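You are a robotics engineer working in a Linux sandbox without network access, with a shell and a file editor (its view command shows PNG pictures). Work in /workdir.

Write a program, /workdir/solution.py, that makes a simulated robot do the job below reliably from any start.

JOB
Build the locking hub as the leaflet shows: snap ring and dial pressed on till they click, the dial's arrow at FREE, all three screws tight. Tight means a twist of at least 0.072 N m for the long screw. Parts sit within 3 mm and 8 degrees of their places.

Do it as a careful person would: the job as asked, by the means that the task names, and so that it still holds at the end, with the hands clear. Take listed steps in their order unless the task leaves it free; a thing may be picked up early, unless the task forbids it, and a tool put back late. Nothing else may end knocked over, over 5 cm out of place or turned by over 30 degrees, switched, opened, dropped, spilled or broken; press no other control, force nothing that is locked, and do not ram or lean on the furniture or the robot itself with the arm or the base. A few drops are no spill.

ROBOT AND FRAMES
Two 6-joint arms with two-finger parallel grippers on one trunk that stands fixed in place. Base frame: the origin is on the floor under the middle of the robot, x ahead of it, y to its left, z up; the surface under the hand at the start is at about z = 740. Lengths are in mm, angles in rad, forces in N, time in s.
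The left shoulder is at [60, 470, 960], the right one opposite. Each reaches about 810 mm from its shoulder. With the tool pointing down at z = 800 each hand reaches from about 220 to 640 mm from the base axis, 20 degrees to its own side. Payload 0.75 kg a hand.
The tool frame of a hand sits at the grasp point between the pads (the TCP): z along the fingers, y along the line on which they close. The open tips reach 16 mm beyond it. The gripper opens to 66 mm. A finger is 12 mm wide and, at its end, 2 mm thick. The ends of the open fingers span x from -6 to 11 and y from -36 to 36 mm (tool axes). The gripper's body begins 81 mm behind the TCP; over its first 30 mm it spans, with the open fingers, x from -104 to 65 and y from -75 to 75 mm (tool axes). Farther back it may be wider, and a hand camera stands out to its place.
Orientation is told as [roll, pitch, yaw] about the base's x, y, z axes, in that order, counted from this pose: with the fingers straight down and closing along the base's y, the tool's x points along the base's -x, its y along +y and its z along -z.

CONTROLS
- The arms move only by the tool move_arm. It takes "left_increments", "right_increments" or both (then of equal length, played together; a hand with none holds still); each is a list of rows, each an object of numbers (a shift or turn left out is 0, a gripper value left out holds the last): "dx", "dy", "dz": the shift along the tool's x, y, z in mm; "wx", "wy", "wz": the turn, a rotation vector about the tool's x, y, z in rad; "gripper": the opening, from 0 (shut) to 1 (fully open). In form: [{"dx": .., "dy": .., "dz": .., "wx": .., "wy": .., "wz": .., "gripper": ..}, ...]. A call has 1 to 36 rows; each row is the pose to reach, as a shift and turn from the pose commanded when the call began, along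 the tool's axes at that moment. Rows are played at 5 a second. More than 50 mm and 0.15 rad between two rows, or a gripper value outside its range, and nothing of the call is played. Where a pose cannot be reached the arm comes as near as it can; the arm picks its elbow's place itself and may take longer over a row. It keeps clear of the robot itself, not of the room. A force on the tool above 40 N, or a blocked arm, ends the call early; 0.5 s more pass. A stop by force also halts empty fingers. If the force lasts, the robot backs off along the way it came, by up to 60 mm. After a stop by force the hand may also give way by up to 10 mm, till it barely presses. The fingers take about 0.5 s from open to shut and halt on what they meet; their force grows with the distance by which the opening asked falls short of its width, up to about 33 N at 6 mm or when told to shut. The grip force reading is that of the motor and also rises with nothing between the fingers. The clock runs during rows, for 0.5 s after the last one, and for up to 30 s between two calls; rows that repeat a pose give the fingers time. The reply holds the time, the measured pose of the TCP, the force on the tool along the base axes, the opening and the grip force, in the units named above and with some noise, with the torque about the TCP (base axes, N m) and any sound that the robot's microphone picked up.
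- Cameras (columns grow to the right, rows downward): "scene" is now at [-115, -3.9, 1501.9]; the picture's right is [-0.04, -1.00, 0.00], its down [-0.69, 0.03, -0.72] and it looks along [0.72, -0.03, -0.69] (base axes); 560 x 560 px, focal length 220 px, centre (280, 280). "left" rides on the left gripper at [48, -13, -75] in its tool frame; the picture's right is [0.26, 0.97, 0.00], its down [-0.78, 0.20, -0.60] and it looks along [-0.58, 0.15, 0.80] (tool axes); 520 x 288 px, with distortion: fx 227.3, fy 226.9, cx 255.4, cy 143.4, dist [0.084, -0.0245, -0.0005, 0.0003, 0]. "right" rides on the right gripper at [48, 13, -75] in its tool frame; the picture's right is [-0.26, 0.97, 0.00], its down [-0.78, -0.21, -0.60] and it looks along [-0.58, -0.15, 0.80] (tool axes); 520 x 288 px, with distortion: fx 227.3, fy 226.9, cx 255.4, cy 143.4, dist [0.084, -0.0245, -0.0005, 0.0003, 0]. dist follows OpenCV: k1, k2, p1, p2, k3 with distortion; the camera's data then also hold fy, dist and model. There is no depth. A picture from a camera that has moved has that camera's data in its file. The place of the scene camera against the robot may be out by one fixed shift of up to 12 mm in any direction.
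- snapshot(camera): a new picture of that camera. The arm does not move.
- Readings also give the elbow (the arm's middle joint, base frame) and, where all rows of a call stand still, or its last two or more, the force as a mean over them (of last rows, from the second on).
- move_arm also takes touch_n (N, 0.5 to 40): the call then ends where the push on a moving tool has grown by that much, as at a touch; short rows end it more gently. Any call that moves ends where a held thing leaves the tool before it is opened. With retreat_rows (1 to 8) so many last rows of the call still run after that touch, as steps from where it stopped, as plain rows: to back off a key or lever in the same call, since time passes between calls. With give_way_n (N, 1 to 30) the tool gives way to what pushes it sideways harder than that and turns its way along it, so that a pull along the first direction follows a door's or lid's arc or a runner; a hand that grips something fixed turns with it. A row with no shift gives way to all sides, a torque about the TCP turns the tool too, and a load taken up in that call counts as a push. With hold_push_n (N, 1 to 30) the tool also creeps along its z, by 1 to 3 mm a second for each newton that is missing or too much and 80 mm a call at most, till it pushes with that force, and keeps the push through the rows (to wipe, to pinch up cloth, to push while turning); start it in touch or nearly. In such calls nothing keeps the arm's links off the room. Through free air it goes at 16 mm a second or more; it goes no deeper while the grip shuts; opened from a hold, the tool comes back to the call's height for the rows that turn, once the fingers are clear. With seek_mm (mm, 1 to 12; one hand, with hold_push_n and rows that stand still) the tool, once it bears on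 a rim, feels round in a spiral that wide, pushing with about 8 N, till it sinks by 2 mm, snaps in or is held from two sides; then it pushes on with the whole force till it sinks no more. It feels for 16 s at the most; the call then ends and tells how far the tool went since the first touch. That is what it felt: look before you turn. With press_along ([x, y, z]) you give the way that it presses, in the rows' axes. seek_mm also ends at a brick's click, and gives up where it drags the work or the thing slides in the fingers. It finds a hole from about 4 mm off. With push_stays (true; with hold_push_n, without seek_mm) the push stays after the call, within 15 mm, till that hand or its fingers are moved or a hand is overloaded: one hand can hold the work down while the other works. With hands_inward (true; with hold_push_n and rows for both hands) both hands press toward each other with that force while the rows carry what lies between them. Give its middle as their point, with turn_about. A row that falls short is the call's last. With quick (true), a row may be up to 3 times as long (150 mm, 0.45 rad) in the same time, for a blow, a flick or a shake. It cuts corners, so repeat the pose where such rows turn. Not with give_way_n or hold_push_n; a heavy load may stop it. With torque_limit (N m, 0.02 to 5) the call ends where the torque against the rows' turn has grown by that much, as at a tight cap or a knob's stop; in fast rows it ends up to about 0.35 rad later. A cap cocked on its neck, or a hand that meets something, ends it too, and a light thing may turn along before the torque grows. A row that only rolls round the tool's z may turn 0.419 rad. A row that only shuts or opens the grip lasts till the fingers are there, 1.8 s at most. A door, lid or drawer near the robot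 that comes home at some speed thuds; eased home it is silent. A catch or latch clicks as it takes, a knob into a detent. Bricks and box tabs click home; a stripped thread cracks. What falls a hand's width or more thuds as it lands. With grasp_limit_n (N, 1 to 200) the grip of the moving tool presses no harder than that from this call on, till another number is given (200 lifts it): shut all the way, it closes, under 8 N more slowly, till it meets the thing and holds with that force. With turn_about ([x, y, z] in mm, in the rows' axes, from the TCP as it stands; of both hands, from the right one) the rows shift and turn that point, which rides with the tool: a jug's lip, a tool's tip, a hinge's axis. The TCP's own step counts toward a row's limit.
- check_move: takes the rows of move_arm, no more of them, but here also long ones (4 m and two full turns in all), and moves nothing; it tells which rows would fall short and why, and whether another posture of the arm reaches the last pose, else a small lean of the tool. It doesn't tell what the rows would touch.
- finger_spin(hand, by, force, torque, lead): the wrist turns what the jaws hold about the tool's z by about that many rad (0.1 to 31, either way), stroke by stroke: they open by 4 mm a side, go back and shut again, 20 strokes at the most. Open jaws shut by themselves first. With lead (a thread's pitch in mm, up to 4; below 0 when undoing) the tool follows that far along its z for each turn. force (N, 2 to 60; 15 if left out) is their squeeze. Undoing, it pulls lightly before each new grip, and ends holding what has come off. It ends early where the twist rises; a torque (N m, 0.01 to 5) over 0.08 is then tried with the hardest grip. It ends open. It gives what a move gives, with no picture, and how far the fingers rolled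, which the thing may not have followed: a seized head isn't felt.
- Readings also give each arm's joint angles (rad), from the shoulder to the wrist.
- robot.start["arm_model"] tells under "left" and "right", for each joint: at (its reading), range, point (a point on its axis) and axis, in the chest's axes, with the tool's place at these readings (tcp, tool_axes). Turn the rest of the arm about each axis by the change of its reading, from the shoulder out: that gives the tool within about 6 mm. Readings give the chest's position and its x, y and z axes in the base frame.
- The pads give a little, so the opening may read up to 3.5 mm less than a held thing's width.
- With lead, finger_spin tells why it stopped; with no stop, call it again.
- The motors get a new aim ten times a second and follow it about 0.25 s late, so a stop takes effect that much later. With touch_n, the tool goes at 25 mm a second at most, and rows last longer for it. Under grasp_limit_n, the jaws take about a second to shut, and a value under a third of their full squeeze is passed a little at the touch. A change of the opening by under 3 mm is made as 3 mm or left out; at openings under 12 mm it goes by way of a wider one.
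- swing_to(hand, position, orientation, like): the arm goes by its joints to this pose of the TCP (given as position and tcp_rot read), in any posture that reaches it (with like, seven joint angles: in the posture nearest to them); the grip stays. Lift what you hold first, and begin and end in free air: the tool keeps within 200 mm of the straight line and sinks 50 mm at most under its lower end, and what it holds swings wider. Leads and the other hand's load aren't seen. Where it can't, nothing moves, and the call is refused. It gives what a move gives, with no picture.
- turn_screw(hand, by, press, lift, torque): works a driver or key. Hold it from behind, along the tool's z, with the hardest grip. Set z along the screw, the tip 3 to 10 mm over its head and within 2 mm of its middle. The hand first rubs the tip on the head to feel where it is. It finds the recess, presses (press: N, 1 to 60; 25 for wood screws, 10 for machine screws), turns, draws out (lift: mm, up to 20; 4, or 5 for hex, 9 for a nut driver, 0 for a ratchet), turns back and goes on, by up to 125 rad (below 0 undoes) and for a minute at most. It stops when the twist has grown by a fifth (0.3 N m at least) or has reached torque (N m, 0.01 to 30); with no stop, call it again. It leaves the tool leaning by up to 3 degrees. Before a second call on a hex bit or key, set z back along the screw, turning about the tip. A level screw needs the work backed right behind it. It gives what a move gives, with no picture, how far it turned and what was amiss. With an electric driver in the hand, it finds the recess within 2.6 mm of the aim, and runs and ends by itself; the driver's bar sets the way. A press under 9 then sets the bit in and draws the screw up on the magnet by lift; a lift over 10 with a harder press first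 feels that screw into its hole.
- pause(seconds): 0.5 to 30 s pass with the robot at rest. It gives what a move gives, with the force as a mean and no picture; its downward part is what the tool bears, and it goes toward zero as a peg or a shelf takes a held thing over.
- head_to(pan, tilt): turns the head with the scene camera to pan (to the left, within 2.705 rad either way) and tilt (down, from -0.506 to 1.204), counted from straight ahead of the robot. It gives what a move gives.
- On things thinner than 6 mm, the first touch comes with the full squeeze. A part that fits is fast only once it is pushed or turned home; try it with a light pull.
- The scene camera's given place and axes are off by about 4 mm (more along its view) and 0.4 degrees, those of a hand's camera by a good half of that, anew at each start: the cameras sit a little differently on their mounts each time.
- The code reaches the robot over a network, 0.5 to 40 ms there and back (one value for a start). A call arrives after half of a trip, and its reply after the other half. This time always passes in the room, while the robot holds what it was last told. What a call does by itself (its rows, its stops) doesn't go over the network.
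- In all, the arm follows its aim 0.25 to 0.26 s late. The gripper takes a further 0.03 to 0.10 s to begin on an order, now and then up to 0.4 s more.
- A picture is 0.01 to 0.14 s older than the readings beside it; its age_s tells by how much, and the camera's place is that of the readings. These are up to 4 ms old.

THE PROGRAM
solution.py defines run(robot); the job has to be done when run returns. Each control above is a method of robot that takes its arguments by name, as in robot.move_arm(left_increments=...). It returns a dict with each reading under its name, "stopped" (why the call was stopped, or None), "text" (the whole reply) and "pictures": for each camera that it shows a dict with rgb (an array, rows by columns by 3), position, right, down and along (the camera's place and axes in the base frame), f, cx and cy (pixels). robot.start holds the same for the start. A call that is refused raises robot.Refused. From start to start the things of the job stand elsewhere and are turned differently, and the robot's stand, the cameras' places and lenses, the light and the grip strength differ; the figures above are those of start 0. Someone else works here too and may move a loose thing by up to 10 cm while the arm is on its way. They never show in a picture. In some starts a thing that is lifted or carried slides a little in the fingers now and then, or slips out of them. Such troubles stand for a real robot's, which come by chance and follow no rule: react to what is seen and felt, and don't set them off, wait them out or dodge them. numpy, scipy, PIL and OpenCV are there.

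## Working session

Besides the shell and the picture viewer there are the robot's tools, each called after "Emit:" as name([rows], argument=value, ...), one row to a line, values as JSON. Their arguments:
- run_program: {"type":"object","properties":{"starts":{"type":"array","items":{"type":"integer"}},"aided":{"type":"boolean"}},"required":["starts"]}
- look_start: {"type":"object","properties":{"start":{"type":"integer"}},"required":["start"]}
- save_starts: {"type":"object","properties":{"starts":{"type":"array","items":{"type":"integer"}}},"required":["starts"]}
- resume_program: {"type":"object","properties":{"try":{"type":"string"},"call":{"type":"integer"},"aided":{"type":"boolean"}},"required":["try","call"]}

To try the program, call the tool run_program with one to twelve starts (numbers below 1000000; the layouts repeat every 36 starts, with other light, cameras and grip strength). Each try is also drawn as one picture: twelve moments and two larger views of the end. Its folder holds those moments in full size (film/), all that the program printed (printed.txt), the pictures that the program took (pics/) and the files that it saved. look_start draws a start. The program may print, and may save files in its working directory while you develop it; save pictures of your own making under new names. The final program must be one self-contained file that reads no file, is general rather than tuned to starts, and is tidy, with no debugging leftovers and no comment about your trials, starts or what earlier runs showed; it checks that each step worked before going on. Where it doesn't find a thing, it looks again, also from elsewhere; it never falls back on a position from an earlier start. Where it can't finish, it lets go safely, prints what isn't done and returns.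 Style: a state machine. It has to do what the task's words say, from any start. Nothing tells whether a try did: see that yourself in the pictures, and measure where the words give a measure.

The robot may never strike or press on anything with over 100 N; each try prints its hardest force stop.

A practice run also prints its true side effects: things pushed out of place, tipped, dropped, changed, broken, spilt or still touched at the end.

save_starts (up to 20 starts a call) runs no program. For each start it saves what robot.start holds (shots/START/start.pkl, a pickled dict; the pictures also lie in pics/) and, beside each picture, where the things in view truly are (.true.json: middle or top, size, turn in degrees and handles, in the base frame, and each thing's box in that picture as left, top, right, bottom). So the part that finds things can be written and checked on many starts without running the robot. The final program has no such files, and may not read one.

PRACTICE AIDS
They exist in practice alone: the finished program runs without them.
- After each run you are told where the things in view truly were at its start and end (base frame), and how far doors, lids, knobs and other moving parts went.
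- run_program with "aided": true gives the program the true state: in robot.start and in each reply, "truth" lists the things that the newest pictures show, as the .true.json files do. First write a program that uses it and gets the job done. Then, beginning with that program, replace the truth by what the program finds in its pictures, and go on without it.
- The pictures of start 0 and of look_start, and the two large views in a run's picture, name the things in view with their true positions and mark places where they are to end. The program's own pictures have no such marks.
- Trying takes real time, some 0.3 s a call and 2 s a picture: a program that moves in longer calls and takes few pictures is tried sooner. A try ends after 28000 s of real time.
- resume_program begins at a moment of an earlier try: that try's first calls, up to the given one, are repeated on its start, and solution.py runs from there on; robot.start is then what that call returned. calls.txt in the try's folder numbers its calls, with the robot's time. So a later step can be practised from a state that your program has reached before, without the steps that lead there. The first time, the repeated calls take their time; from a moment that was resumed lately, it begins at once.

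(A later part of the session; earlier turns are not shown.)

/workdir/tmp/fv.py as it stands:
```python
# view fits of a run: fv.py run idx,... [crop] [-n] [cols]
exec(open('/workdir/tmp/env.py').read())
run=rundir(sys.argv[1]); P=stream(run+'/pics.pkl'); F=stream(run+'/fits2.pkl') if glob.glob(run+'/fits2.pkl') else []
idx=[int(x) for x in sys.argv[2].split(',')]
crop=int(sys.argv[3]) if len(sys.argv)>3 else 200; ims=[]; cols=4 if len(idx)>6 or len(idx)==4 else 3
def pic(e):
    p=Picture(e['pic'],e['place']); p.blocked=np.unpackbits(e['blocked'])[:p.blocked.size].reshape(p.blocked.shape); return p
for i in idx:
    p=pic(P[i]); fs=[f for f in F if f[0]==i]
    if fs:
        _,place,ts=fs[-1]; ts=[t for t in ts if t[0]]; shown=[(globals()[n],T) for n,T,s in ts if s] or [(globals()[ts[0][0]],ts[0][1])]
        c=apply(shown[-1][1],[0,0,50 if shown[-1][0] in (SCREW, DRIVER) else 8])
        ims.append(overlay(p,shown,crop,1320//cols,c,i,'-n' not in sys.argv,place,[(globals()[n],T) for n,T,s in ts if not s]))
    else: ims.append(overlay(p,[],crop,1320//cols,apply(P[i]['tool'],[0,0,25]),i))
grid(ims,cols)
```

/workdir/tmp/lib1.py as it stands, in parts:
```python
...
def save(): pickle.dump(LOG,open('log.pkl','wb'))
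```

Emit:
run_program(starts=[36,1,38,3,4,5,6,7,9,10,14,17], aided=true)

```text
start 36: the program ran to its end; ended at 528 s after 474 calls; force stops 0; side effects: none; picture: runs/053_start36/film.png
truly, at the start (base frame, mm): dowel pin middle [466.0, 19.0, 753.0], turned -149.0 degrees; dowel pin middle [429.0, 261.0, 765.0], turned 70.0 degrees; bronze thrust washer middle [386.0, 173.0, 766.0], turned -90.0 degrees; drive gear middle [331.0, 19.0, 750.0], turned -38.0 degrees; return spring middle [363.0, 305.0, 753.0], turned -169.0 degrees; hub body middle [412.0, -253.0, 757.0], turned -100.0 degrees; clutch ring middle [359.0, -393.0, 747.0], turned 104.0 degrees; nylon cam middle [481.0, -543.0, 753.0], turned -22.0 degrees; hub cover middle [598.0, -135.0, 750.0], turned -37.0 degrees; snap ring middle [381.0, 103.0, 767.0], turned -90.0 degrees; long screw middle [627.0, 186.0, 784.0], turned -76.0 degrees; long screw middle [637.0, 147.0, 784.0], turned -76.0 degrees; long screw middle [647.0, 109.0, 784.0], turned -76.0 degrees; hub dial middle [506.0, -432.0, 752.0], turned -170.0 degrees; gear board middle [421.0, 163.0, 753.0], turned -90.0 degrees; long screw holder middle [637.0, 147.0, 766.0], turned -76.0 degrees
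truly, at the end (base frame, mm): dowel pin middle [429.0, 261.0, 765.0], turned 70.0 degrees; bronze thrust washer middle [386.0, 173.0, 766.0], turned -90.0 degrees; drive gear middle [331.0, 19.0, 750.0], turned -38.0 degrees; return spring middle [363.0, 305.0, 753.0], turned -169.0 degrees; hub body middle [412.0, -253.0, 757.0], turned -100.0 degrees; clutch ring middle [359.0, -393.0, 747.0], turned 104.0 degrees; nylon cam middle [481.0, -543.0, 753.0], turned -22.0 degrees; hub cover middle [598.0, -135.0, 750.0], turned -37.0 degrees; hub dial middle [506.0, -432.0, 752.0], turned -170.0 degrees; gear board middle [421.0, 163.0, 753.0], turned -90.0 degrees; stubby screwdriver middle [605.0, -363.0, 794.0], turned -63.0 degrees; screwdriver holder middle [602.0, -360.0, 760.0], turned -56.0 degrees; long screw holder middle [637.0, 147.0, 766.0], turned -76.0 degrees
too many troubles
fitted 1 troubles 11

start 1: the program ran to its end; ended at 982 s after 775 calls; force stops 0; side effects: none; picture: runs/053_start1/film.png
truly, at the start (base frame, mm): dowel pin middle [433.0, 255.0, 744.0], turned -178.0 degrees; dowel pin middle [436.0, 504.0, 753.0], turned 111.0 degrees; bronze thrust washer middle [320.0, 378.0, 766.0], turned -89.0 degrees; drive gear middle [278.0, 482.0, 756.0], turned 124.0 degrees; return spring middle [487.0, 460.0, 753.0], turned 73.0 degrees; hub body middle [346.0, 5.0, 757.0], turned -169.0 degrees; clutch ring middle [303.0, -130.0, 747.0], turned 70.0 degrees; nylon cam middle [373.0, -269.0, 753.0], turned 86.0 degrees; hub cover middle [500.0, -16.0, 750.0], turned 90.0 degrees; long screw middle [538.0, 214.0, 784.0], turned -94.0 degrees; long screw middle [535.0, 174.0, 784.0], turned -94.0 degrees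; hub dial middle [577.0, -116.0, 752.0], turned 77.0 degrees; gear board middle [355.0, 368.0, 753.0], turned -89.0 degrees; long screw holder middle [538.0, 214.0, 766.0], turned -94.0 degrees; stubby screwdriver middle [658.0, -155.0, 794.0], turned -109.0 degrees; screwdriver holder middle [657.0, -151.0, 760.0], turned -102.0 degrees
truly, at the end (base frame, mm): hub body middle [445.0, 135.0, 787.0], turned -90.0 degrees; hub cover middle [444.0, 136.0, 814.0], turned -90.0 degrees; long screw middle [535.0, 174.0, 784.0], turned -94.0 degrees; hub dial middle [444.0, 136.0, 837.0], turned -87.0 degrees; gear board middle [355.0, 368.0, 753.0], turned -89.0 degrees; long screw holder middle [538.0, 214.0, 766.0], turned -94.0 degrees
fitted 11 troubles 0

start 38: the program ran to its end; ended at 653 s after 562 calls; force stops 0; side effects: none; picture: runs/053_start38/film.png
truly, at the start (base frame, mm): dowel pin middle [393.0, 91.0, 761.0], turned 17.0 degrees; dowel pin middle [602.0, 339.0, 753.0], turned 128.0 degrees; bronze thrust washer middle [304.0, 326.0, 766.0], turned -90.0 degrees; drive gear middle [332.0, 462.0, 750.0], turned 33.0 degrees; return spring middle [310.0, 24.0, 753.0], turned -15.0 degrees; hub body middle [314.0, 142.0, 757.0], turned 170.0 degrees; clutch ring middle [381.0, -191.0, 747.0], turned -105.0 degrees; nylon cam middle [370.0, -295.0, 753.0], turned -64.0 degrees; hub cover middle [560.0, 71.0, 750.0], turned 133.0 degrees; snap ring middle [299.0, 256.0, 767.0], turned -90.0 degrees; long screw middle [521.0, 273.0, 784.0], turned -89.0 degrees; long screw middle [522.0, 233.0, 784.0], turned -89.0 degrees; hub dial middle [487.0, -211.0, 752.0], turned -167.0 degrees; stubby screwdriver middle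 [515.0, -96.0, 794.0], turned -66.0 degrees; gear board middle [339.0, 317.0, 753.0], turned -90.0 degrees; screwdriver holder middle [512.0, -93.0, 760.0], turned -59.0 degrees
truly, at the end (base frame, mm): bronze thrust washer middle [304.0, 326.0, 766.0], turned -90.0 degrees; drive gear middle [332.0, 462.0, 750.0], turned 33.0 degrees; return spring middle [310.0, 24.0, 753.0], turned -15.0 degrees; hub body middle [314.0, 142.0, 757.0], turned 170.0 degrees; clutch ring middle [381.0, -191.0, 747.0], turned -105.0 degrees; nylon cam middle [370.0, -295.0, 753.0], turned -64.0 degrees; hub cover middle [560.0, 71.0, 750.0], turned 133.0 degrees; snap ring middle [299.0, 256.0, 767.0], turned -90.0 degrees; long screw middle [522.0, 233.0, 784.0], turned -89.0 degrees; hub dial middle [487.0, -211.0, 752.0], turned -167.0 degrees; gear board middle [339.0, 317.0, 753.0], turned -90.0 degrees; long screw holder middle [522.0, 233.0, 766.0], turned -89.0 degrees; stubby screwdriver middle [515.0, -96.0, 794.0], turned -66.0 degrees; screwdriver holder middle [512.0, -93.0, 760.0], turned -59.0 degrees
too many troubles
fitted 1 troubles 11

start 3: the program ran to its end; ended at 1356 s after 1119 calls; force stops 1, the hardest at 40 N; side effects: none; picture: runs/053_start3/film.png
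truly, at the start (base frame, mm): dowel pin middle [574.0, 271.0, 753.0], turned 44.0 degrees; bronze thrust washer middle [405.0, 168.0, 766.0], turned -84.0 degrees; drive gear middle [452.0, 366.0, 750.0], turned -138.0 degrees; return spring middle [330.0, -8.0, 753.0], turned 2.0 degrees; hub body middle [341.0, -113.0, 757.0], turned 13.0 degrees; clutch ring middle [423.0, -403.0, 747.0], turned -84.0 degrees; nylon cam middle [466.0, -228.0, 753.0], turned -14.0 degrees; hub cover middle [589.0, -146.0, 750.0], turned -107.0 degrees; snap ring middle [407.0, 98.0, 767.0], turned -84.0 degrees; long screw middle [632.0, 231.0, 784.0], turned -84.0 degrees; long screw middle [637.0, 191.0, 784.0], turned -84.0 degrees; long screw middle [641.0, 152.0, 784.0], turned -84.0 degrees; hub dial middle [651.0, -344.0, 752.0], turned 173.0 degrees; gear board middle [441.0, 162.0, 753.0], turned -84.0 degrees; stubby screwdriver middle [598.0, -251.0, 794.0], turned -99.0 degrees; screwdriver holder middle [597.0, -246.0, 760.0], turned -93.0 degrees
truly, at the end (base frame, mm): hub body middle [496.0, -15.0, 787.0], turned -90.0 degrees; clutch ring middle [495.0, -16.0, 803.0], turned 89.0 degrees; hub cover middle [495.0, -14.0, 824.0], turned -91.0 degrees; long screw middle [641.0, 152.0, 784.0], turned -84.0 degrees; hub dial middle [651.0, -344.0, 752.0], turned 173.0 degrees; gear board middle [440.0, 162.0, 753.0], turned -84.0 degrees; stubby screwdriver middle [598.0, -251.0, 794.0], turned -99.0 degrees; screwdriver holder middle [597.0, -246.0, 760.0], turned -93.0 degrees
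fitted 9 troubles 9

start 4: the program ran to its end; ended at 1008 s after 855 calls; force stops 1, the hardest at 46 N; side effects: none; picture: runs/053_start4/film.png
truly, at the start (base frame, mm): dowel pin middle [286.0, 100.0, 753.0], turned -134.0 degrees; dowel pin middle [522.0, 220.0, 753.0], turned -13.0 degrees; bronze thrust washer middle [407.0, 183.0, 766.0], turned -90.0 degrees; drive gear middle [316.0, 332.0, 750.0], turned 74.0 degrees; return spring middle [387.0, -7.0, 753.0], turned -116.0 degrees; hub body middle [608.0, -170.0, 757.0], turned 66.0 degrees; clutch ring middle [358.0, -200.0, 747.0], turned 105.0 degrees; nylon cam middle [443.0, -437.0, 753.0], turned 44.0 degrees; hub cover middle [623.0, 7.0, 750.0], turned -13.0 degrees; snap ring middle [401.0, 113.0, 767.0], turned -90.0 degrees; long screw middle [608.0, 235.0, 784.0], turned -86.0 degrees; long screw middle [611.0, 195.0, 784.0], turned -86.0 degrees; long screw middle [614.0, 155.0, 784.0], turned -86.0 degrees; hub dial middle [480.0, -160.0, 752.0], turned 131.0 degrees; gear board middle [442.0, 173.0, 753.0], turned -90.0 degrees
truly, at the end (base frame, mm): hub body middle [495.0, -15.0, 787.0], turned -90.0 degrees; clutch ring middle [496.0, -15.0, 803.0], turned 90.0 degrees; nylon cam middle [496.0, -15.0, 818.0], turned 171.0 degrees; hub cover middle [616.0, 43.0, 750.0], turned -1.0 degrees; long screw middle [608.0, 235.0, 784.0], turned -86.0 degrees; hub dial middle [480.0, -160.0, 752.0], turned 131.0 degrees; stubby screwdriver middle [556.0, -339.0, 794.0], turned -59.0 degrees; screwdriver holder middle [552.0, -336.0, 760.0], turned -53.0 degrees; gear board middle [442.0, 173.0, 753.0], turned -90.0 degrees; long screw holder middle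 [611.0, 195.0, 766.0], turned -86.0 degrees
too many troubles
fitted 9 troubles 11

start 5: the program ran to its end; ended at 1234 s after 1074 calls; force stops 0; side effects: none; picture: runs/053_start5/film.png
truly, at the start (base frame, mm): dowel pin middle [387.0, 155.0, 765.0], turned 27.0 degrees; dowel pin middle [299.0, 250.0, 744.0], turned 54.0 degrees; bronze thrust washer middle [389.0, 285.0, 766.0], turned -126.0 degrees; drive gear middle [387.0, -8.0, 750.0], turned 160.0 degrees; return spring middle [338.0, 67.0, 753.0], turned 167.0 degrees; hub body middle [404.0, -150.0, 757.0], turned 47.0 degrees; clutch ring middle [441.0, -341.0, 747.0], turned 169.0 degrees; nylon cam middle [471.0, -481.0, 753.0], turned -26.0 degrees; hub cover middle [621.0, -44.0, 750.0], turned -118.0 degrees; snap ring middle [344.0, 231.0, 767.0], turned -126.0 degrees; long screw middle [634.0, 207.0, 784.0], turned -97.0 degrees; long screw middle [629.0, 167.0, 784.0], turned -97.0 degrees; long screw middle [624.0, 127.0, 784.0], turned -97.0 degrees; hub dial middle [525.0, -211.0, 752.0], turned -157.0 degrees; gear board middle [412.0, 257.0, 753.0], turned -126.0 degrees; stubby screwdriver middle [616.0, -228.0, 794.0], turned -111.0 degrees
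truly, at the end (base frame, mm): dowel pin middle [521.0, 11.0, 772.0], turned 149.0 degrees; dowel pin middle [522.0, -41.0, 772.0], turned 15.0 degrees; bronze thrust washer middle [495.0, -15.0, 772.0], turned 1.0 degrees; drive gear middle [495.0, -15.0, 784.0], turned 89.0 degrees; return spring middle [338.0, 67.0, 753.0], turned 167.0 degrees; hub body middle [404.0, -150.0, 757.0], turned 47.0 degrees; clutch ring middle [441.0, -341.0, 747.0], turned 169.0 degrees; nylon cam middle [471.0, -481.0, 753.0], turned -26.0 degrees; hub cover middle [621.0, -44.0, 750.0], turned -118.0 degrees; snap ring middle [495.0, -15.0, 799.0], turned -55.0 degrees; long screw middle [634.0, 207.0, 784.0], turned -97.0 degrees; long screw middle [629.0, 167.0, 784.0], turned -97.0 degrees; long screw middle [624.0, 127.0, 784.0], turned -97.0 degrees; hub dial middle [525.0, -211.0, 752.0], turned -157.0 degrees; stubby screwdriver middle [616.0, -228.0, 794.0], turned -111.0 degrees; long screw holder middle [629.0, 167.0, 766.0], turned -97.0 degrees
too many troubles
fitted 4 troubles 11

start 6: the program ran to its end; ended at 911 s after 744 calls; force stops 0; side effects: none; picture: runs/053_start6/film.png
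truly, at the start (base frame, mm): dowel pin middle [571.0, 341.0, 753.0], turned 38.0 degrees; dowel pin middle [428.0, 141.0, 753.0], turned 19.0 degrees; bronze thrust washer middle [412.0, 257.0, 766.0], turned -77.0 degrees; drive gear middle [389.0, 34.0, 750.0], turned -22.0 degrees; return spring middle [470.0, 33.0, 758.0], turned 87.0 degrees; hub body middle [467.0, -82.0, 757.0], turned -79.0 degrees; clutch ring middle [405.0, -249.0, 747.0], turned 48.0 degrees; nylon cam middle [513.0, -414.0, 753.0], turned -52.0 degrees; hub cover middle [609.0, -81.0, 750.0], turned -101.0 degrees; snap ring middle [423.0, 187.0, 767.0], turned -77.0 degrees; long screw middle [614.0, 274.0, 784.0], turned -101.0 degrees; long screw middle [606.0, 235.0, 784.0], turned -101.0 degrees; long screw middle [598.0, 196.0, 784.0], turned -101.0 degrees; hub dial middle [589.0, -192.0, 752.0], turned -97.0 degrees; gear board middle [448.0, 255.0, 753.0], turned -77.0 degrees; long screw holder middle [606.0, 235.0, 766.0], turned -101.0 degrees
truly, at the end (base frame, mm): hub body middle [546.0, 34.0, 787.0], turned -90.0 degrees; hub cover middle [545.0, 35.0, 814.0], turned -90.0 degrees; hub dial middle [545.0, 35.0, 837.0], turned -91.0 degrees; gear board middle [449.0, 255.0, 753.0], turned -77.0 degrees; stubby screwdriver middle [600.0, -280.0, 794.0], turned -57.0 degrees; screwdriver holder middle [596.0, -278.0, 760.0], turned -50.0 degrees; long screw holder middle [606.0, 235.0, 766.0], turned -101.0 degrees
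fitted 11 troubles 0

start 7: the program ran to its end; ended at 1047 s after 861 calls; force stops 0; side effects: none; picture: runs/053_start7/film.png
truly, at the start (base frame, mm): dowel pin middle [319.0, 434.0, 753.0], turned 81.0 degrees; dowel pin middle [613.0, 174.0, 753.0], turned -57.0 degrees; bronze thrust washer middle [419.0, 346.0, 766.0], turned -90.0 degrees; drive gear middle [392.0, 88.0, 750.0], turned -167.0 degrees; return spring middle [407.0, 167.0, 753.0], turned 106.0 degrees; hub body middle [366.0, 3.0, 757.0], turned 5.0 degrees; clutch ring middle [403.0, -115.0, 747.0], turned 7.0 degrees; nylon cam middle [458.0, -269.0, 753.0], turned 125.0 degrees; hub cover middle [553.0, -3.0, 750.0], turned 40.0 degrees; snap ring middle [415.0, 276.0, 767.0], turned -90.0 degrees; long screw middle [618.0, 342.0, 784.0], turned -108.0 degrees; long screw middle [605.0, 304.0, 784.0], turned -108.0 degrees; long screw middle [593.0, 266.0, 784.0], turned -108.0 degrees; hub dial middle [542.0, -125.0, 752.0], turned -115.0 degrees; gear board middle [455.0, 337.0, 753.0], turned -90.0 degrees; stubby screwdriver middle [647.0, -158.0, 794.0], turned -78.0 degrees
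truly, at the end (base frame, mm): hub body middle [496.0, 135.0, 787.0], turned -90.0 degrees; hub cover middle [496.0, 134.0, 814.0], turned -90.0 degrees; hub dial middle [496.0, 134.0, 837.0], turned -90.0 degrees; gear board middle [454.0, 337.0, 753.0], turned -90.0 degrees; long screw holder middle [605.0, 304.0, 766.0], turned -108.0 degrees
fitted 11 troubles 2

start 9: the program ran to its end; ended at 1189 s after 974 calls; force stops 1, the hardest at 40 N; side effects: none; picture: runs/053_start9/film.png
truly, at the start (base frame, mm): dowel pin middle [529.0, 403.0, 753.0], turned 177.0 degrees; dowel pin middle [682.0, 215.0, 753.0], turned 69.0 degrees; bronze thrust washer middle [436.0, 285.0, 766.0], turned -92.0 degrees; drive gear middle [412.0, 28.0, 750.0], turned -52.0 degrees; return spring middle [472.0, 133.0, 753.0], turned 32.0 degrees; hub body middle [451.0, -184.0, 757.0], turned -75.0 degrees; clutch ring middle [405.0, -306.0, 747.0], turned 58.0 degrees; nylon cam middle [590.0, -383.0, 753.0], turned 74.0 degrees; hub cover middle [661.0, -126.0, 750.0], turned 86.0 degrees; snap ring middle [429.0, 216.0, 767.0], turned -92.0 degrees; long screw middle [597.0, 320.0, 784.0], turned -85.0 degrees; long screw middle [601.0, 280.0, 784.0], turned -85.0 degrees; long screw middle [604.0, 240.0, 784.0], turned -85.0 degrees; hub dial middle [519.0, -293.0, 752.0], turned -135.0 degrees; gear board middle [470.0, 274.0, 753.0], turned -92.0 degrees; long screw holder middle [601.0, 280.0, 766.0], turned -85.0 degrees
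truly, at the end (base frame, mm): hub body middle [546.0, 35.0, 787.0], turned -90.0 degrees; clutch ring middle [546.0, 34.0, 803.0], turned 90.0 degrees; nylon cam middle [545.0, 34.0, 818.0], turned 143.0 degrees; hub cover middle [544.0, 35.0, 824.0], turned -88.0 degrees; hub dial middle [519.0, -293.0, 752.0], turned -135.0 degrees; gear board middle [470.0, 274.0, 753.0], turned -92.0 degrees; stubby screwdriver middle [639.0, -283.0, 794.0], turned -83.0 degrees; long screw holder middle [601.0, 280.0, 766.0], turned -85.0 degrees; screwdriver holder middle [637.0, -279.0, 760.0], turned -77.0 degrees
fitted 9 troubles 8

start 10: the program ran to its end; ended at 690 s after 636 calls; force stops 0; side effects: none; picture: runs/053_start10/film.png
truly, at the start (base frame, mm): dowel pin middle [452.0, 330.0, 765.0], turned -114.0 degrees; bronze thrust washer middle [351.0, 308.0, 766.0], turned -89.0 degrees; drive gear middle [472.0, 261.0, 758.0], turned 168.0 degrees; return spring middle [415.0, 413.0, 761.0], turned 180.0 degrees; hub body middle [379.0, 2.0, 757.0], turned -21.0 degrees; clutch ring middle [350.0, -187.0, 747.0], turned -99.0 degrees; nylon cam middle [372.0, -356.0, 753.0], turned -25.0 degrees; hub cover middle [603.0, 8.0, 750.0], turned -79.0 degrees; long screw middle [605.0, 263.0, 784.0], turned -72.0 degrees; long screw middle [617.0, 225.0, 784.0], turned -72.0 degrees; hub dial middle [538.0, -198.0, 752.0], turned -103.0 degrees; gear board middle [387.0, 299.0, 753.0], turned -89.0 degrees; stubby screwdriver middle [555.0, -277.0, 794.0], turned -97.0 degrees; screwdriver holder middle [554.0, -273.0, 760.0], turned -90.0 degrees; long screw holder middle [617.0, 225.0, 766.0], turned -72.0 degrees
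truly, at the end (base frame, mm): bronze thrust washer middle [423.0, 240.0, 754.0], turned -46.0 degrees; drive gear middle [472.0, 262.0, 758.0], turned 168.0 degrees; return spring middle [415.0, 413.0, 761.0], turned 180.0 degrees; hub body middle [379.0, 2.0, 757.0], turned -21.0 degrees; clutch ring middle [350.0, -187.0, 747.0], turned -99.0 degrees; nylon cam middle [372.0, -356.0, 753.0], turned -25.0 degrees; hub cover middle [603.0, 8.0, 750.0], turned -79.0 degrees; long screw middle [617.0, 225.0, 784.0], turned -72.0 degrees; long screw middle [629.0, 187.0, 784.0], turned -72.0 degrees; hub dial middle [538.0, -198.0, 752.0], turned -103.0 degrees; gear board middle [387.0, 299.0, 753.0], turned -89.0 degrees; stubby screwdriver middle [555.0, -277.0, 794.0], turned -97.0 degrees; screwdriver holder middle [554.0, -273.0, 760.0], turned -90.0 degrees; long screw holder middle [617.0, 225.0, 766.0], turned -72.0 degrees
too many troubles
fitted 2 troubles 11

start 14: the program ran to its end; ended at 1326 s after 1032 calls; force stops 0; side effects: none; picture: runs/053_start14/film.png
truly, at the start (base frame, mm): dowel pin middle [672.0, 249.0, 753.0], turned 105.0 degrees; dowel pin middle [402.0, 471.0, 753.0], turned -23.0 degrees; bronze thrust washer middle [364.0, 381.0, 766.0], turned -100.0 degrees; drive gear middle [440.0, 152.0, 757.0], turned 25.0 degrees; return spring middle [465.0, 279.0, 763.0], turned 168.0 degrees; hub body middle [390.0, -65.0, 757.0], turned 92.0 degrees; clutch ring middle [323.0, -289.0, 747.0], turned -115.0 degrees; nylon cam middle [326.0, -173.0, 753.0], turned 142.0 degrees; hub cover middle [558.0, -67.0, 750.0], turned 0.0 degrees; snap ring middle [348.0, 313.0, 767.0], turned -100.0 degrees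; long screw middle [578.0, 329.0, 784.0], turned -88.0 degrees; long screw middle [579.0, 289.0, 784.0], turned -88.0 degrees; long screw middle [581.0, 249.0, 784.0], turned -88.0 degrees; hub dial middle [559.0, -267.0, 752.0], turned 65.0 degrees; stubby screwdriver middle [480.0, -192.0, 794.0], turned -95.0 degrees; screwdriver holder middle [479.0, -187.0, 760.0], turned -88.0 degrees
truly, at the end (base frame, mm): hub body middle [495.0, 85.0, 787.0], turned -90.0 degrees; hub cover middle [494.0, 86.0, 814.0], turned -89.0 degrees; hub dial middle [494.0, 86.0, 837.0], turned -91.0 degrees; gear board middle [397.0, 366.0, 753.0], turned -100.0 degrees; stubby screwdriver middle [480.0, -192.0, 794.0], turned -95.0 degrees; screwdriver holder middle [479.0, -187.0, 760.0], turned -88.0 degrees; long screw holder middle [579.0, 289.0, 766.0], turned -88.0 degrees
fitted 11 troubles 2

start 17: the program ran to its end; ended at 1278 s after 999 calls; force stops 0; side effects: none; picture: runs/053_start17/film.png
truly, at the start (base frame, mm): dowel pin middle [275.0, 312.0, 753.0], turned 34.0 degrees; bronze thrust washer middle [365.0, 186.0, 766.0], turned -87.0 degrees; drive gear middle [375.0, 29.0, 750.0], turned -59.0 degrees; return spring middle [322.0, -128.0, 753.0], turned -138.0 degrees; hub body middle [446.0, -332.0, 757.0], turned 140.0 degrees; clutch ring middle [267.0, -260.0, 747.0], turned -75.0 degrees; nylon cam middle [331.0, -523.0, 753.0], turned 68.0 degrees; hub cover middle [572.0, -41.0, 750.0], turned -45.0 degrees; snap ring middle [364.0, 116.0, 767.0], turned -87.0 degrees; long screw middle [595.0, 174.0, 784.0], turned -85.0 degrees; long screw middle [598.0, 134.0, 784.0], turned -85.0 degrees; long screw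 middle [601.0, 95.0, 784.0], turned -85.0 degrees; hub dial middle [491.0, -189.0, 752.0], turned 104.0 degrees; stubby screwdriver middle [581.0, -252.0, 794.0], turned -64.0 degrees; gear board middle [401.0, 178.0, 753.0], turned -87.0 degrees; screwdriver holder middle [578.0, -250.0, 760.0], turned -58.0 degrees
truly, at the end (base frame, mm): hub body middle [446.0, -65.0, 787.0], turned -90.0 degrees; hub cover middle [445.0, -65.0, 814.0], turned -90.0 degrees; hub dial middle [445.0, -65.0, 837.0], turned -89.0 degrees; gear board middle [400.0, 178.0, 753.0], turned -87.0 degrees; stubby screwdriver middle [581.0, -252.0, 794.0], turned -64.0 degrees; screwdriver holder middle [578.0, -250.0, 760.0], turned -58.0 degrees
fitted 10 troubles 2
```

```bash
cd /workdir; for s in 36 38 3 4 5 7 9 10 14 17; do echo "== $s $(tail -1 runs/053_start$s/dbg.txt)"; grep "TROUBLE" runs/053_start$s/dbg.txt | sed 's/TROUBLE Trouble //; s/ setbacks.*//' | uniq -c | cut -c1-110; done
```

```text
== 36 END t 528 real 986 fitted 1 tight 0 troubles 11
      2 no hand can take the dowel pin in plan
      1 the two views of the dowel pin do not agree in close_in
      2 no hand can take the dowel pin in plan
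      1 the dowel pin is not where it was in close_in
      5 no hand can take the dowel pin in plan
== 38 END t 653 real 1145 fitted 1 tight 0 troubles 11
      1 the dowel pin is not where it was in close_in
     10 no hand can take the dowel pin in plan
== 3 END t 1356 real 2314 fitted 9 tight 0 troubles 9
      1 the fingers missed the hub cover in pick
      2 the hub cover does not go in in insert
      6 no hand can take the hub cover in plan
== 4 END t 1008 real 1706 fitted 9 tight 0 troubles 11
     11 no hand can take the hub cover in plan
== 5 END t 1234 real 1944 fitted 4 tight 0 troubles 11
      1 no hand can take the dowel pin in plan
      2 the hand met something on its way down in insert
      1 the hand was stopped on its way in insert
      3 the hand met something on its way down in insert
      1 the hand was stopped on its way in inspect
      1 the hand met something on its way down in press
      1 the hand was stopped on its way in inspect
      1 the hand was stopped on its way in press
== 7 END t 1048 real 1768 fitted 11 tight 3 troubles 2
      1 the two views of the clutch ring do not agree in close_in
      1 the clutch ring is not where it was in close_in
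== 9 END t 1189 real 1921 fitted 9 tight 0 troubles 8
      1 the hand met something on its way down in pick
      7 no hand can take the hub cover in plan
== 10 END t 690 real 1175 fitted 2 tight 0 troubles 11
      1 the hand was stopped on its way in insert
     10 no hand can take the bronze thrust washer in plan
== 14 END t 1326 real 2123 fitted 11 tight 3 troubles 2
      1 the two views of the clutch ring do not agree in close_in
      1 the clutch ring is not where it was in close_in
== 17 END t 1278 real 2046 fitted 10 tight 3 troubles 2
      1 the hub cover is not where it was in close_in
      1 the fingers missed the hub cover in pick
```

```bash
cd /workdir; cat > d.sh <<'E'
#!/bin/bash
# d.sh run_start 'from-pattern' nlines [width]
awk -v p="$2" '$0~p{f=1} f{print}' runs/$1/dbg.txt | grep -v "calibrated\|  hub \|push \|poke \|approach\|stroke\| expected\|fixtures\|fall short" | cut -c1-${4:-200} | head -${3:-30}
E
for s in 36 38; do echo == $s; grep "sought dowel" runs/053_start$s/dbg.txt | cut -c1-150; ./d.sh 053_start$s '== c1 ' 9; done
```

```text
== 36
 sought dowel pin 0.99 0 (array([466.,  17., 742.]), 0) TRUE 429 261 z752..778 yaw 160 tilt 0
 sought dowel pin 0.84 2 (array([441., -23., 745.]), 90) TRUE 429 261 z752..778 yaw 160 tilt 0
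== c1 call 225 t 258 real 664
TROUBLE Trouble no hand can take the dowel pin in plan setbacks 0 t 258
TROUBLE Trouble no hand can take the dowel pin in plan setbacks 1 t 270
PLAN dowel pin left worth 1.92 at [431. 259. 740.] tilt 0.00 lean 0.28 heading -69 turn 0 [350. -85.] False t 279
  first pic 61 score 0.75 [11.5 -4.2 -1.6 -0.2  0.1 -0. ] TRUE 429 261 z752..778 yaw 160 tilt 0
  second pic 62 score [0.79 0.01] [ 0.4 -0.3 -0.2 -0.1  0.   0.2] [442.91 254.28 738.2 ]
TROUBLE Trouble the two views of the dowel pin do not agree in close_in setbacks 2 t 289
 sought long screw 0.57 1 (array([649., 106., 752.]), 0) 
TROUBLE Trouble no hand can take the dowel pin in plan setbacks 3 t 371
== 38
 sought dowel pin 1.09 0 (array([603., 343., 741.]), 0) TRUE 602 339 z740..766 yaw 218 tilt 0
 sought dowel pin 0.66 3 (array([396.,  94., 747.]), 0) TRUE 602 339 z740..766 yaw 218 tilt 0
 sought dowel pin 1.09 0 (array([603., 343., 742.]), 0) TRUE 602 339 z740..766 yaw 218 tilt 0
 sought dowel pin 0.84 1 (array([390., 132., 744.]), 90) 
== c1 call 329 t 380 real 801
TROUBLE Trouble no hand can take the dowel pin in plan setbacks 0 t 380
TROUBLE Trouble no hand can take the dowel pin in plan setbacks 1 t 390
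TROUBLE Trouble no hand can take the dowel pin in plan setbacks 2 t 400
 sought dowel pin 0.84 1 (array([390., 132., 744.]), 90) 
TROUBLE Trouble no hand can take the dowel pin in plan setbacks 3 t 495
TROUBLE Trouble no hand can take the dowel pin in plan setbacks 4 t 528
TROUBLE Trouble no hand can take the dowel pin in plan setbacks 5 t 536
TROUBLE Trouble no hand can take the dowel pin in plan setbacks 6 t 544
```

```bash
cd /workdir; ./d.sh 053_start38 '== c0 ' 22 170 | grep -v "hand pics\|off \[\|sought"; echo; ./d.sh 053_start10 '== c2 ' 16 190; grep "sought bronze\|expected bronze" runs/053_start10/dbg.txt | head -3
```

```text
== c0 call 159 t 192 real 552
PLAN dowel pin left worth 2.30 at [603. 343. 740.] tilt 0.00 lean 0.00 heading 144 turn 20 None False t 192
  first pic 49 score 0.39 [ 3.6  2.6 -0.4  0.2  0.2 -0. ] TRUE 602 339 z740..766 yaw 218 tilt 0
TROUBLE Trouble the dowel pin is not where it was in close_in setbacks 0 t 207
PLAN dowel pin left worth 2.33 at [603. 343. 740.] tilt 0.00 lean 0.00 heading -91 turn 80 None False t 297
  first pic 82 score 0.63 [-0.2  0.5  0.7  0.1  0.1 -0. ] TRUE 602 339 z740..766 yaw 218 tilt 0
  second pic 83 score [0.69 0.47] [ 0.1 -0.6 -0.7  0.1  0.1 -0.2] [602.93 343.12 740.07]
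  miss [0.17 0.3  0.29]
  width 6.2 force 29.8
== h0 call 282 t 325 real 725
== i0 call 303 t 353 real 767
== n0 call 310 t 360 real 776
  JUDGE not seated [ 0.2  0.1  2.8  4.2  0.  -0. ]
== n0 call 329 t 380 real 801

== c2 call 283 t 337 real 746
PLAN bronze thrust washer left worth 2.28 at [359. 310. 764.] tilt 0.00 lean 0.10 heading -162 turn 120 None False t 337
  first pic 73 score 0.89 [ 0.4  2.6  4.6  0.1 -0.   0. ] TRUE 351 308 z764..768 yaw 1 tilt 0
  second pic 74 score [0.89 0.92] [ 0.2 -0.5 -0.6  0.1 -0.  -0.3] [360.05 312.1  768.04]
  miss [ 0.45 -0.62 -0.03]
  width 37.0 force 25.8
  hand pics [75] part [0.89] hub [] w 37.0 slid [0.  0.3 0.  0.2 0.4 0. ]
== h2 call 297 t 356 real 771
  [299] STOPPED: stopped in row 11 (left hand): the held thing left the tool; the commanded pose is now the measured one
TROUBLE Trouble the hand was stopped on its way in insert setbacks 0 t 360
 sought bronze thrust washer 0.90 0 (array([432., 243., 755.]), 0) TRUE 423 240 z752..756 yaw 44 tilt 0
TROUBLE Trouble no hand can take the bronze thrust washer in plan setbacks 1 t 444
TROUBLE Trouble no hand can take the bronze thrust washer in plan setbacks 2 t 463
TROUBLE Trouble no hand can take the bronze thrust washer in plan setbacks 3 t 550
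TROUBLE Trouble no hand can take the bronze thrust washer in plan setbacks 4 t 567
TROUBLE Trouble no hand can take the bronze thrust washer in plan setbacks 5 t 572
 sought bronze thrust washer 0.77 0 (array([359., 310., 766.]), 0) TRUE 351 308 z764..768 yaw 1 tilt 0
 sought bronze thrust washer 0.90 0 (array([432., 243., 755.]), 0) TRUE 423 240 z752..756 yaw 44 tilt 0
 expected bronze thrust washer 0.91
```

```bash
cd /workdir; grep -c "left the tool" runs/053*/dbg.txt | tr '\n' ' ' | sed 's/runs.053_start//g; s/.dbg.txt//g'; echo; ./d.sh 053_start3 '== c9 ' 75 175 | grep -v "hand pics\|sought" | sed 's/cams.*TRUE/TRUE/' | head -56
```

```text
1:0 10:1 14:0 17:0 3:0 36:0 38:0 4:0 5:0 6:0 7:0 9:1 
== c9 call 580 t 713 real 1279
PLAN hub cover right worth 1.82 at [ 596. -146.  740.] tilt 0.00 lean 0.35 heading 33 turn 0 None False t 713
  first pic 145 score 0.85 [-1.3 -1.1  0.9  0.  -0.1  0.1] TRUE 589 -146 z740..760 yaw -17 tilt 0
  second pic 146 score [0.84 0.85] [-0.7  0.1  0.7 -0.2  0.2 -0. ] [ 594.25 -146.08  741.83]
  miss [1.42 0.84 2.02]
  [595] STOPPED: stopped in row 1 (right hand): the force on the tool passed its limit at 40 N (the readings are from after the stop); the commanded pose is now the me
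  width 36.3 force 33.7
TROUBLE Trouble the fingers missed the hub cover in pick setbacks 0 t 732
PLAN hub cover right worth 1.83 at [ 594. -146.  740.] tilt 0.01 lean 0.35 heading 33 turn 0 None False t 738
  first pic 147 score 0.85 [ 1.1 -0.6  0.7  0.2 -0.3 -0.7] TRUE 589 -146 z740..760 yaw -18 tilt 0
  second pic 148 score [0.83 0.85] [-0.5 -0.1  0.8 -0.2  0.2 -0.1] [ 594.59 -146.85  741.81]
  miss [-0.87  0.35 -2.19]
  width 40.5 force 32.6
== h9 call 617 t 753 real 1349
    off [ 3.1 -1.4 59.8  0.4 -0.2  0.2] TRUE 499 -17 z828..849 yaw 0 tilt 0
    off [ 1.   1.  51.   0.6 -0.8  0.1] TRUE 496 -15 z819..841 yaw 0 tilt 1
    off [-0.2 -1.7 50.4  0.5 -0.7 -0.3] TRUE 495 -17 z819..840 yaw 0 tilt 1
    off [ 1.2 -2.1 50.2  0.6 -0.5 -0.1] TRUE 497 -17 z819..840 yaw 0 tilt 0
    off [ 1.   0.8 50.9  1.3 -0.8  0.1] TRUE 497 -14 z819..841 yaw 0 tilt 1
    off [-0.5 -1.3 50.3  0.2 -0.2  0.1] TRUE 495 -16 z819..840 yaw 0 tilt 0
    off [-1.4  0.5 50.2  0.2 -0.3 -0. ] TRUE 495 -14 z819..840 yaw 0 tilt 0
    off [ 0.5 -2.  51.7  0.3 -0.2  0.1] TRUE 496 -16 z821..841 yaw 0 tilt 0
TROUBLE Trouble the hub cover does not go in in insert setbacks 1 t 844
PLAN hub cover right worth 1.82 at [368. -20. 740.] tilt 0.00 lean 0.35 heading 20 turn 0 None False t 870
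  first pic 168 score 0.87 [ 0.4 -0.1 -0.1 -0.4 -0.4  0.4] TRUE 363 -18 z740..760 yaw 0 tilt 0
  second pic 169 score [0.87 0.83] [-0.1  0.4  0.8  0.1  0.1 -0. ] [368.12 -19.55 740.73]
  miss [-0.17 -0.69 -0.42]
  width 40.6 force 32.7
== h9 call 715 t 890 real 1716
    off [ 1.3  0.7 61.9 -0.4 -0.4 -0.3] TRUE 497 -14 z830..852 yaw 0 tilt 1
    off [ 0.7 -1.2 46.9  0.4 -1.4 -0.2] TRUE 496 -15 z815..837 yaw 0 tilt 1
    off [-0.9 -0.9 47.1  0.2 -0.4 -0. ] TRUE 495 -15 z816..837 yaw 0 tilt 0
    off [-0.4 -1.8 48.1  0.7 -0.8 -0.4] TRUE 495 -16 z816..838 yaw 0 tilt 1
    off [ 1.   2.1 50.4  1.  -1.   0. ] TRUE 496 -13 z818..840 yaw 0 tilt 1
    off [-1.1 -0.5 49.1  1.3 -0.8  0.1] TRUE 494 -15 z816..839 yaw 0 tilt 1
    off [-0.8  1.2 48.9  1.4 -1.2  0.1] TRUE 494 -14 z816..840 yaw 0 tilt 2
    off [ 0.5 -1.1 48.5  1.1 -1.2  0.1] TRUE 495 -16 z816..839 yaw 0 tilt 2
TROUBLE Trouble the hub cover does not go in in insert setbacks 2.5 t 971
PLAN hub cover right worth 2.44 at [ 380. -220.  740.] tilt 0.00 lean 0.28 heading 80 turn 0 None False t 999
  first pic 189 score 0.80 [-0.1  1.2  3.6  0.1  1.1  3.3] TRUE 373 -218 z740..760 yaw 3 tilt 0
  second pic 190 score [0.78 0.86] [-0.4 -0.7 -0.9 -0.4 -1.  -0.3] [ 378.99 -219.27  742.68]
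  miss [-2.23 -0.13 -1.69]
  width 39.8 force 33.0
== h9 call 803 t 1019 real 1929
    off [-0.3  0.9 62.6  0.4 -0.2 -0.2] TRUE 495 -14 z831..852 yaw 0 tilt 0
    off [ 0.9 -0.6 50.8  0.7 -0.6 -0.3] TRUE 496 -16 z819..841 yaw 0 tilt 1
    off [-1.  -0.2 51.4  0.5 -0.3 -0.1] TRUE 494 -15 z820..841 yaw 0 tilt 0
    off [-1.5 -2.2 50.7  0.3  0.  -0.1] TRUE 493 -17 z819..840 yaw 1 tilt 1
    off [-0.1  0.7 50.9  0.5 -0.2  0.1] TRUE 495 -14 z820..841 yaw 1 tilt 0
```

```bash
cd /workdir; for s in 1 6 7 14 17 3 9; do echo "== $s"; awk '/== h9/{f=1} /== c10/{f=0} f' runs/053_start$s/dbg.txt | grep "^    off\|inspect pics\|== i9" | sed 's/cams.*TRUE/TRUE/; s/hub \[.*off/off/' | grep -B1 -A1 "== i9" | grep -v "== i9" | cut -c1-150; awk '/== h9/{f=1} /== i9/{f=0} f' runs/053_start$s/dbg.txt | grep -c "^    off"; done; echo; ./d.sh 053_start9 '== c9 ' 32 175 | grep -v "hand pics\|sought\|  off" | head -24
```

```text
== 1
    off [ 0.6 -0.2 51.7  0.  -0.3 -0.2] TRUE 445 134 z820..842 yaw 0 tilt 1
  inspect pics [167, 168] part [0.81 0.65] off [-0.2 -0.3  0.7 -0.1  0.4 -0. ] TRUE 444 134 z804..824 yaw 1 tilt 0
5
== 6
    off [-0.2  0.8 49.9 -4.  -4.5  0.1] TRUE 545 36 z812..845 yaw 0 tilt 6
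  inspect pics [161, 162] part [0.83 0.76] off [-0.6  0.3  0.9 -0.8  0.  -0.1] TRUE 545 35 z804..824 yaw 0 tilt 0
3
== 7
    off [-0.8  0.4 50.3  0.3 -0.3  0.5] TRUE 495 134 z818..840 yaw 0 tilt 1
  inspect pics [194, 195] part [0.87 0.64] off [ 0.2  0.2  1.3 -0.7  0.  -0.1] TRUE 496 134 z804..824 yaw 0 tilt 0
2
== 14
    off [ 0.3 -0.7 51.4 -0.3 -0.4  0. ] TRUE 495 84 z820..841 yaw 0 tilt 0
  inspect pics [226, 227] part [0.84 0.71] off [ 0.9  0.5  1.2 -0.  -0.4  1.1] TRUE 496 85 z804..824 yaw 1 tilt 0
4
== 17
    off [-0.3 -0.7 48.7 -0.  -0.4 -0.1] TRUE 446 -64 z818..839 yaw 0 tilt 1
  inspect pics [194, 195] part [0.81 0.79] off [-0.7 -0.4  0.6  1.2 -0.7  0.4] TRUE 446 -64 z804..824 yaw 0 tilt 0
2
== 3
    off [-0.1  0.7 50.9  0.5 -0.2  0.1] TRUE 495 -14 z820..841 yaw 1 tilt 0
  inspect pics [203, 204] part [0.53 0.52] off [ 0.   0.4 11.4 -6.5  0.2  0.1] TRUE 495 -14 z805..844 yaw -1 tilt 12
21
== 9
    off [ 0.1  0.1 48.6 -5.4 -6.3  0.1] TRUE 545 37 z809..847 yaw 0 tilt 8
  inspect pics [171, 172] part [0.47 0.35] off [-1.1 -0.9 10.2  0.9 -2.1 -1.4] TRUE 544 35 z800..849 yaw 2 tilt 14
5

== c9 call 566 t 687 real 1218
PLAN hub cover right worth 0.60 at [ 662. -137.  740.] tilt 0.00 lean 0.72 heading 55 turn 180 [ 395. -265.] True t 687
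  first pic 149 score 0.87 [ 2.1  0.6 -0.2 -0.   0.2 -0.3] TRUE 661 -126 z740..760 yaw 176 tilt 0
  second pic 150 score [0.85 0.84] [ 1.2 -0.   0.4 -0.  -0.1  0.1] [ 658.99 -137.23  740.38]
  miss [0.66 0.67 0.21]
  width 38.4 force 27.6
  [583] STOPPED: stopped in row 5 (right hand): the held thing left the tool; the commanded pose is now the measured one
PLAN hub cover right worth 0.98 at [ 633. -149.  740.] tilt 0.00 lean 0.35 heading 5 turn 280 [410.   5.] False t 716
  first pic 151 score 0.89 [-20.   -6.7  -0.3   0.2   0.1   1.3] TRUE 654 -133 z740..760 yaw 177 tilt 0
  second pic 152 score [0.89 0.93] [-0.  -0.8  0.3 -0.2 -0.1  0.2] [ 653.3  -142.97  740.03]
TROUBLE Trouble the hand met something on its way down in pick setbacks 0.5 t 727
PLAN hub cover right worth 0.78 at [ 653. -143.  740.] tilt 0.00 lean 0.72 heading 37 turn 200 [ 395. -265.] True t 733
  first pic 153 score 0.89 [ 1.4  1.  -0.  -0.3  0.1 -0.5] TRUE 654 -133 z740..760 yaw 177 tilt 0
  second pic 154 score [0.87 0.84] [ 0.7  0.3  0.3  0.  -0.1 -0. ] [ 651.16 -144.12  740.32]
  miss [ 0.27  0.08 -0.18]
  width 37.2 force 25.8
PLAN hub cover right worth 1.18 at [ 399. -262.  740.] tilt 0.00 lean 0.78 heading 50 turn 230 [395. 110.] True t 773
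  first pic 155 score 0.90 [-0.9 -0.6  0.4 -0.3 -0.6  0.1] TRUE 405 -252 z740..760 yaw 201 tilt 0
  second pic 156 score [0.89 0.8 ] [ 0.3  0.8  0.6  0.  -0.1  0.1] [ 399.23 -262.17  740.98]
  miss [0.99 0.54 0.63]
  width 38.0 force 27.2
PLAN hub cover left worth 1.50 at [408. 106. 740.] tilt 0.00 lean 0.35 heading 160 turn 0 None False t 804
  first pic 157 score 0.88 [-1.2 -0.9  0.8 -0.5  0.1  4.6] TRUE 404 115 z740..760 yaw 235 tilt 0
  second pic 158 score [0.88 0.78] [-0.2  0.   0.6  0.1  0.1  0. ] [408.28 107.78 741.41]
```

```bash
cd /workdir; export OMP_NUM_THREADS=1 OPENBLAS_NUM_THREADS=1; python3 tmp/fv.py 053_start3 202,203,204 150 -n; cp tmp/v.png tmp/v1.png; python3 tmp/fv.py 053_start9 170,171,172 150 -n; python3 -c "
from PIL import Image
a,b=Image.open('tmp/v1.png'),Image.open('tmp/v.png'); c=Image.new('RGB',(a.width,a.height+b.height)); c.paste(a,(0,0)); c.paste(b,(0,a.height)); c.save('tmp/v.png')"
```

```text
(no output)
```

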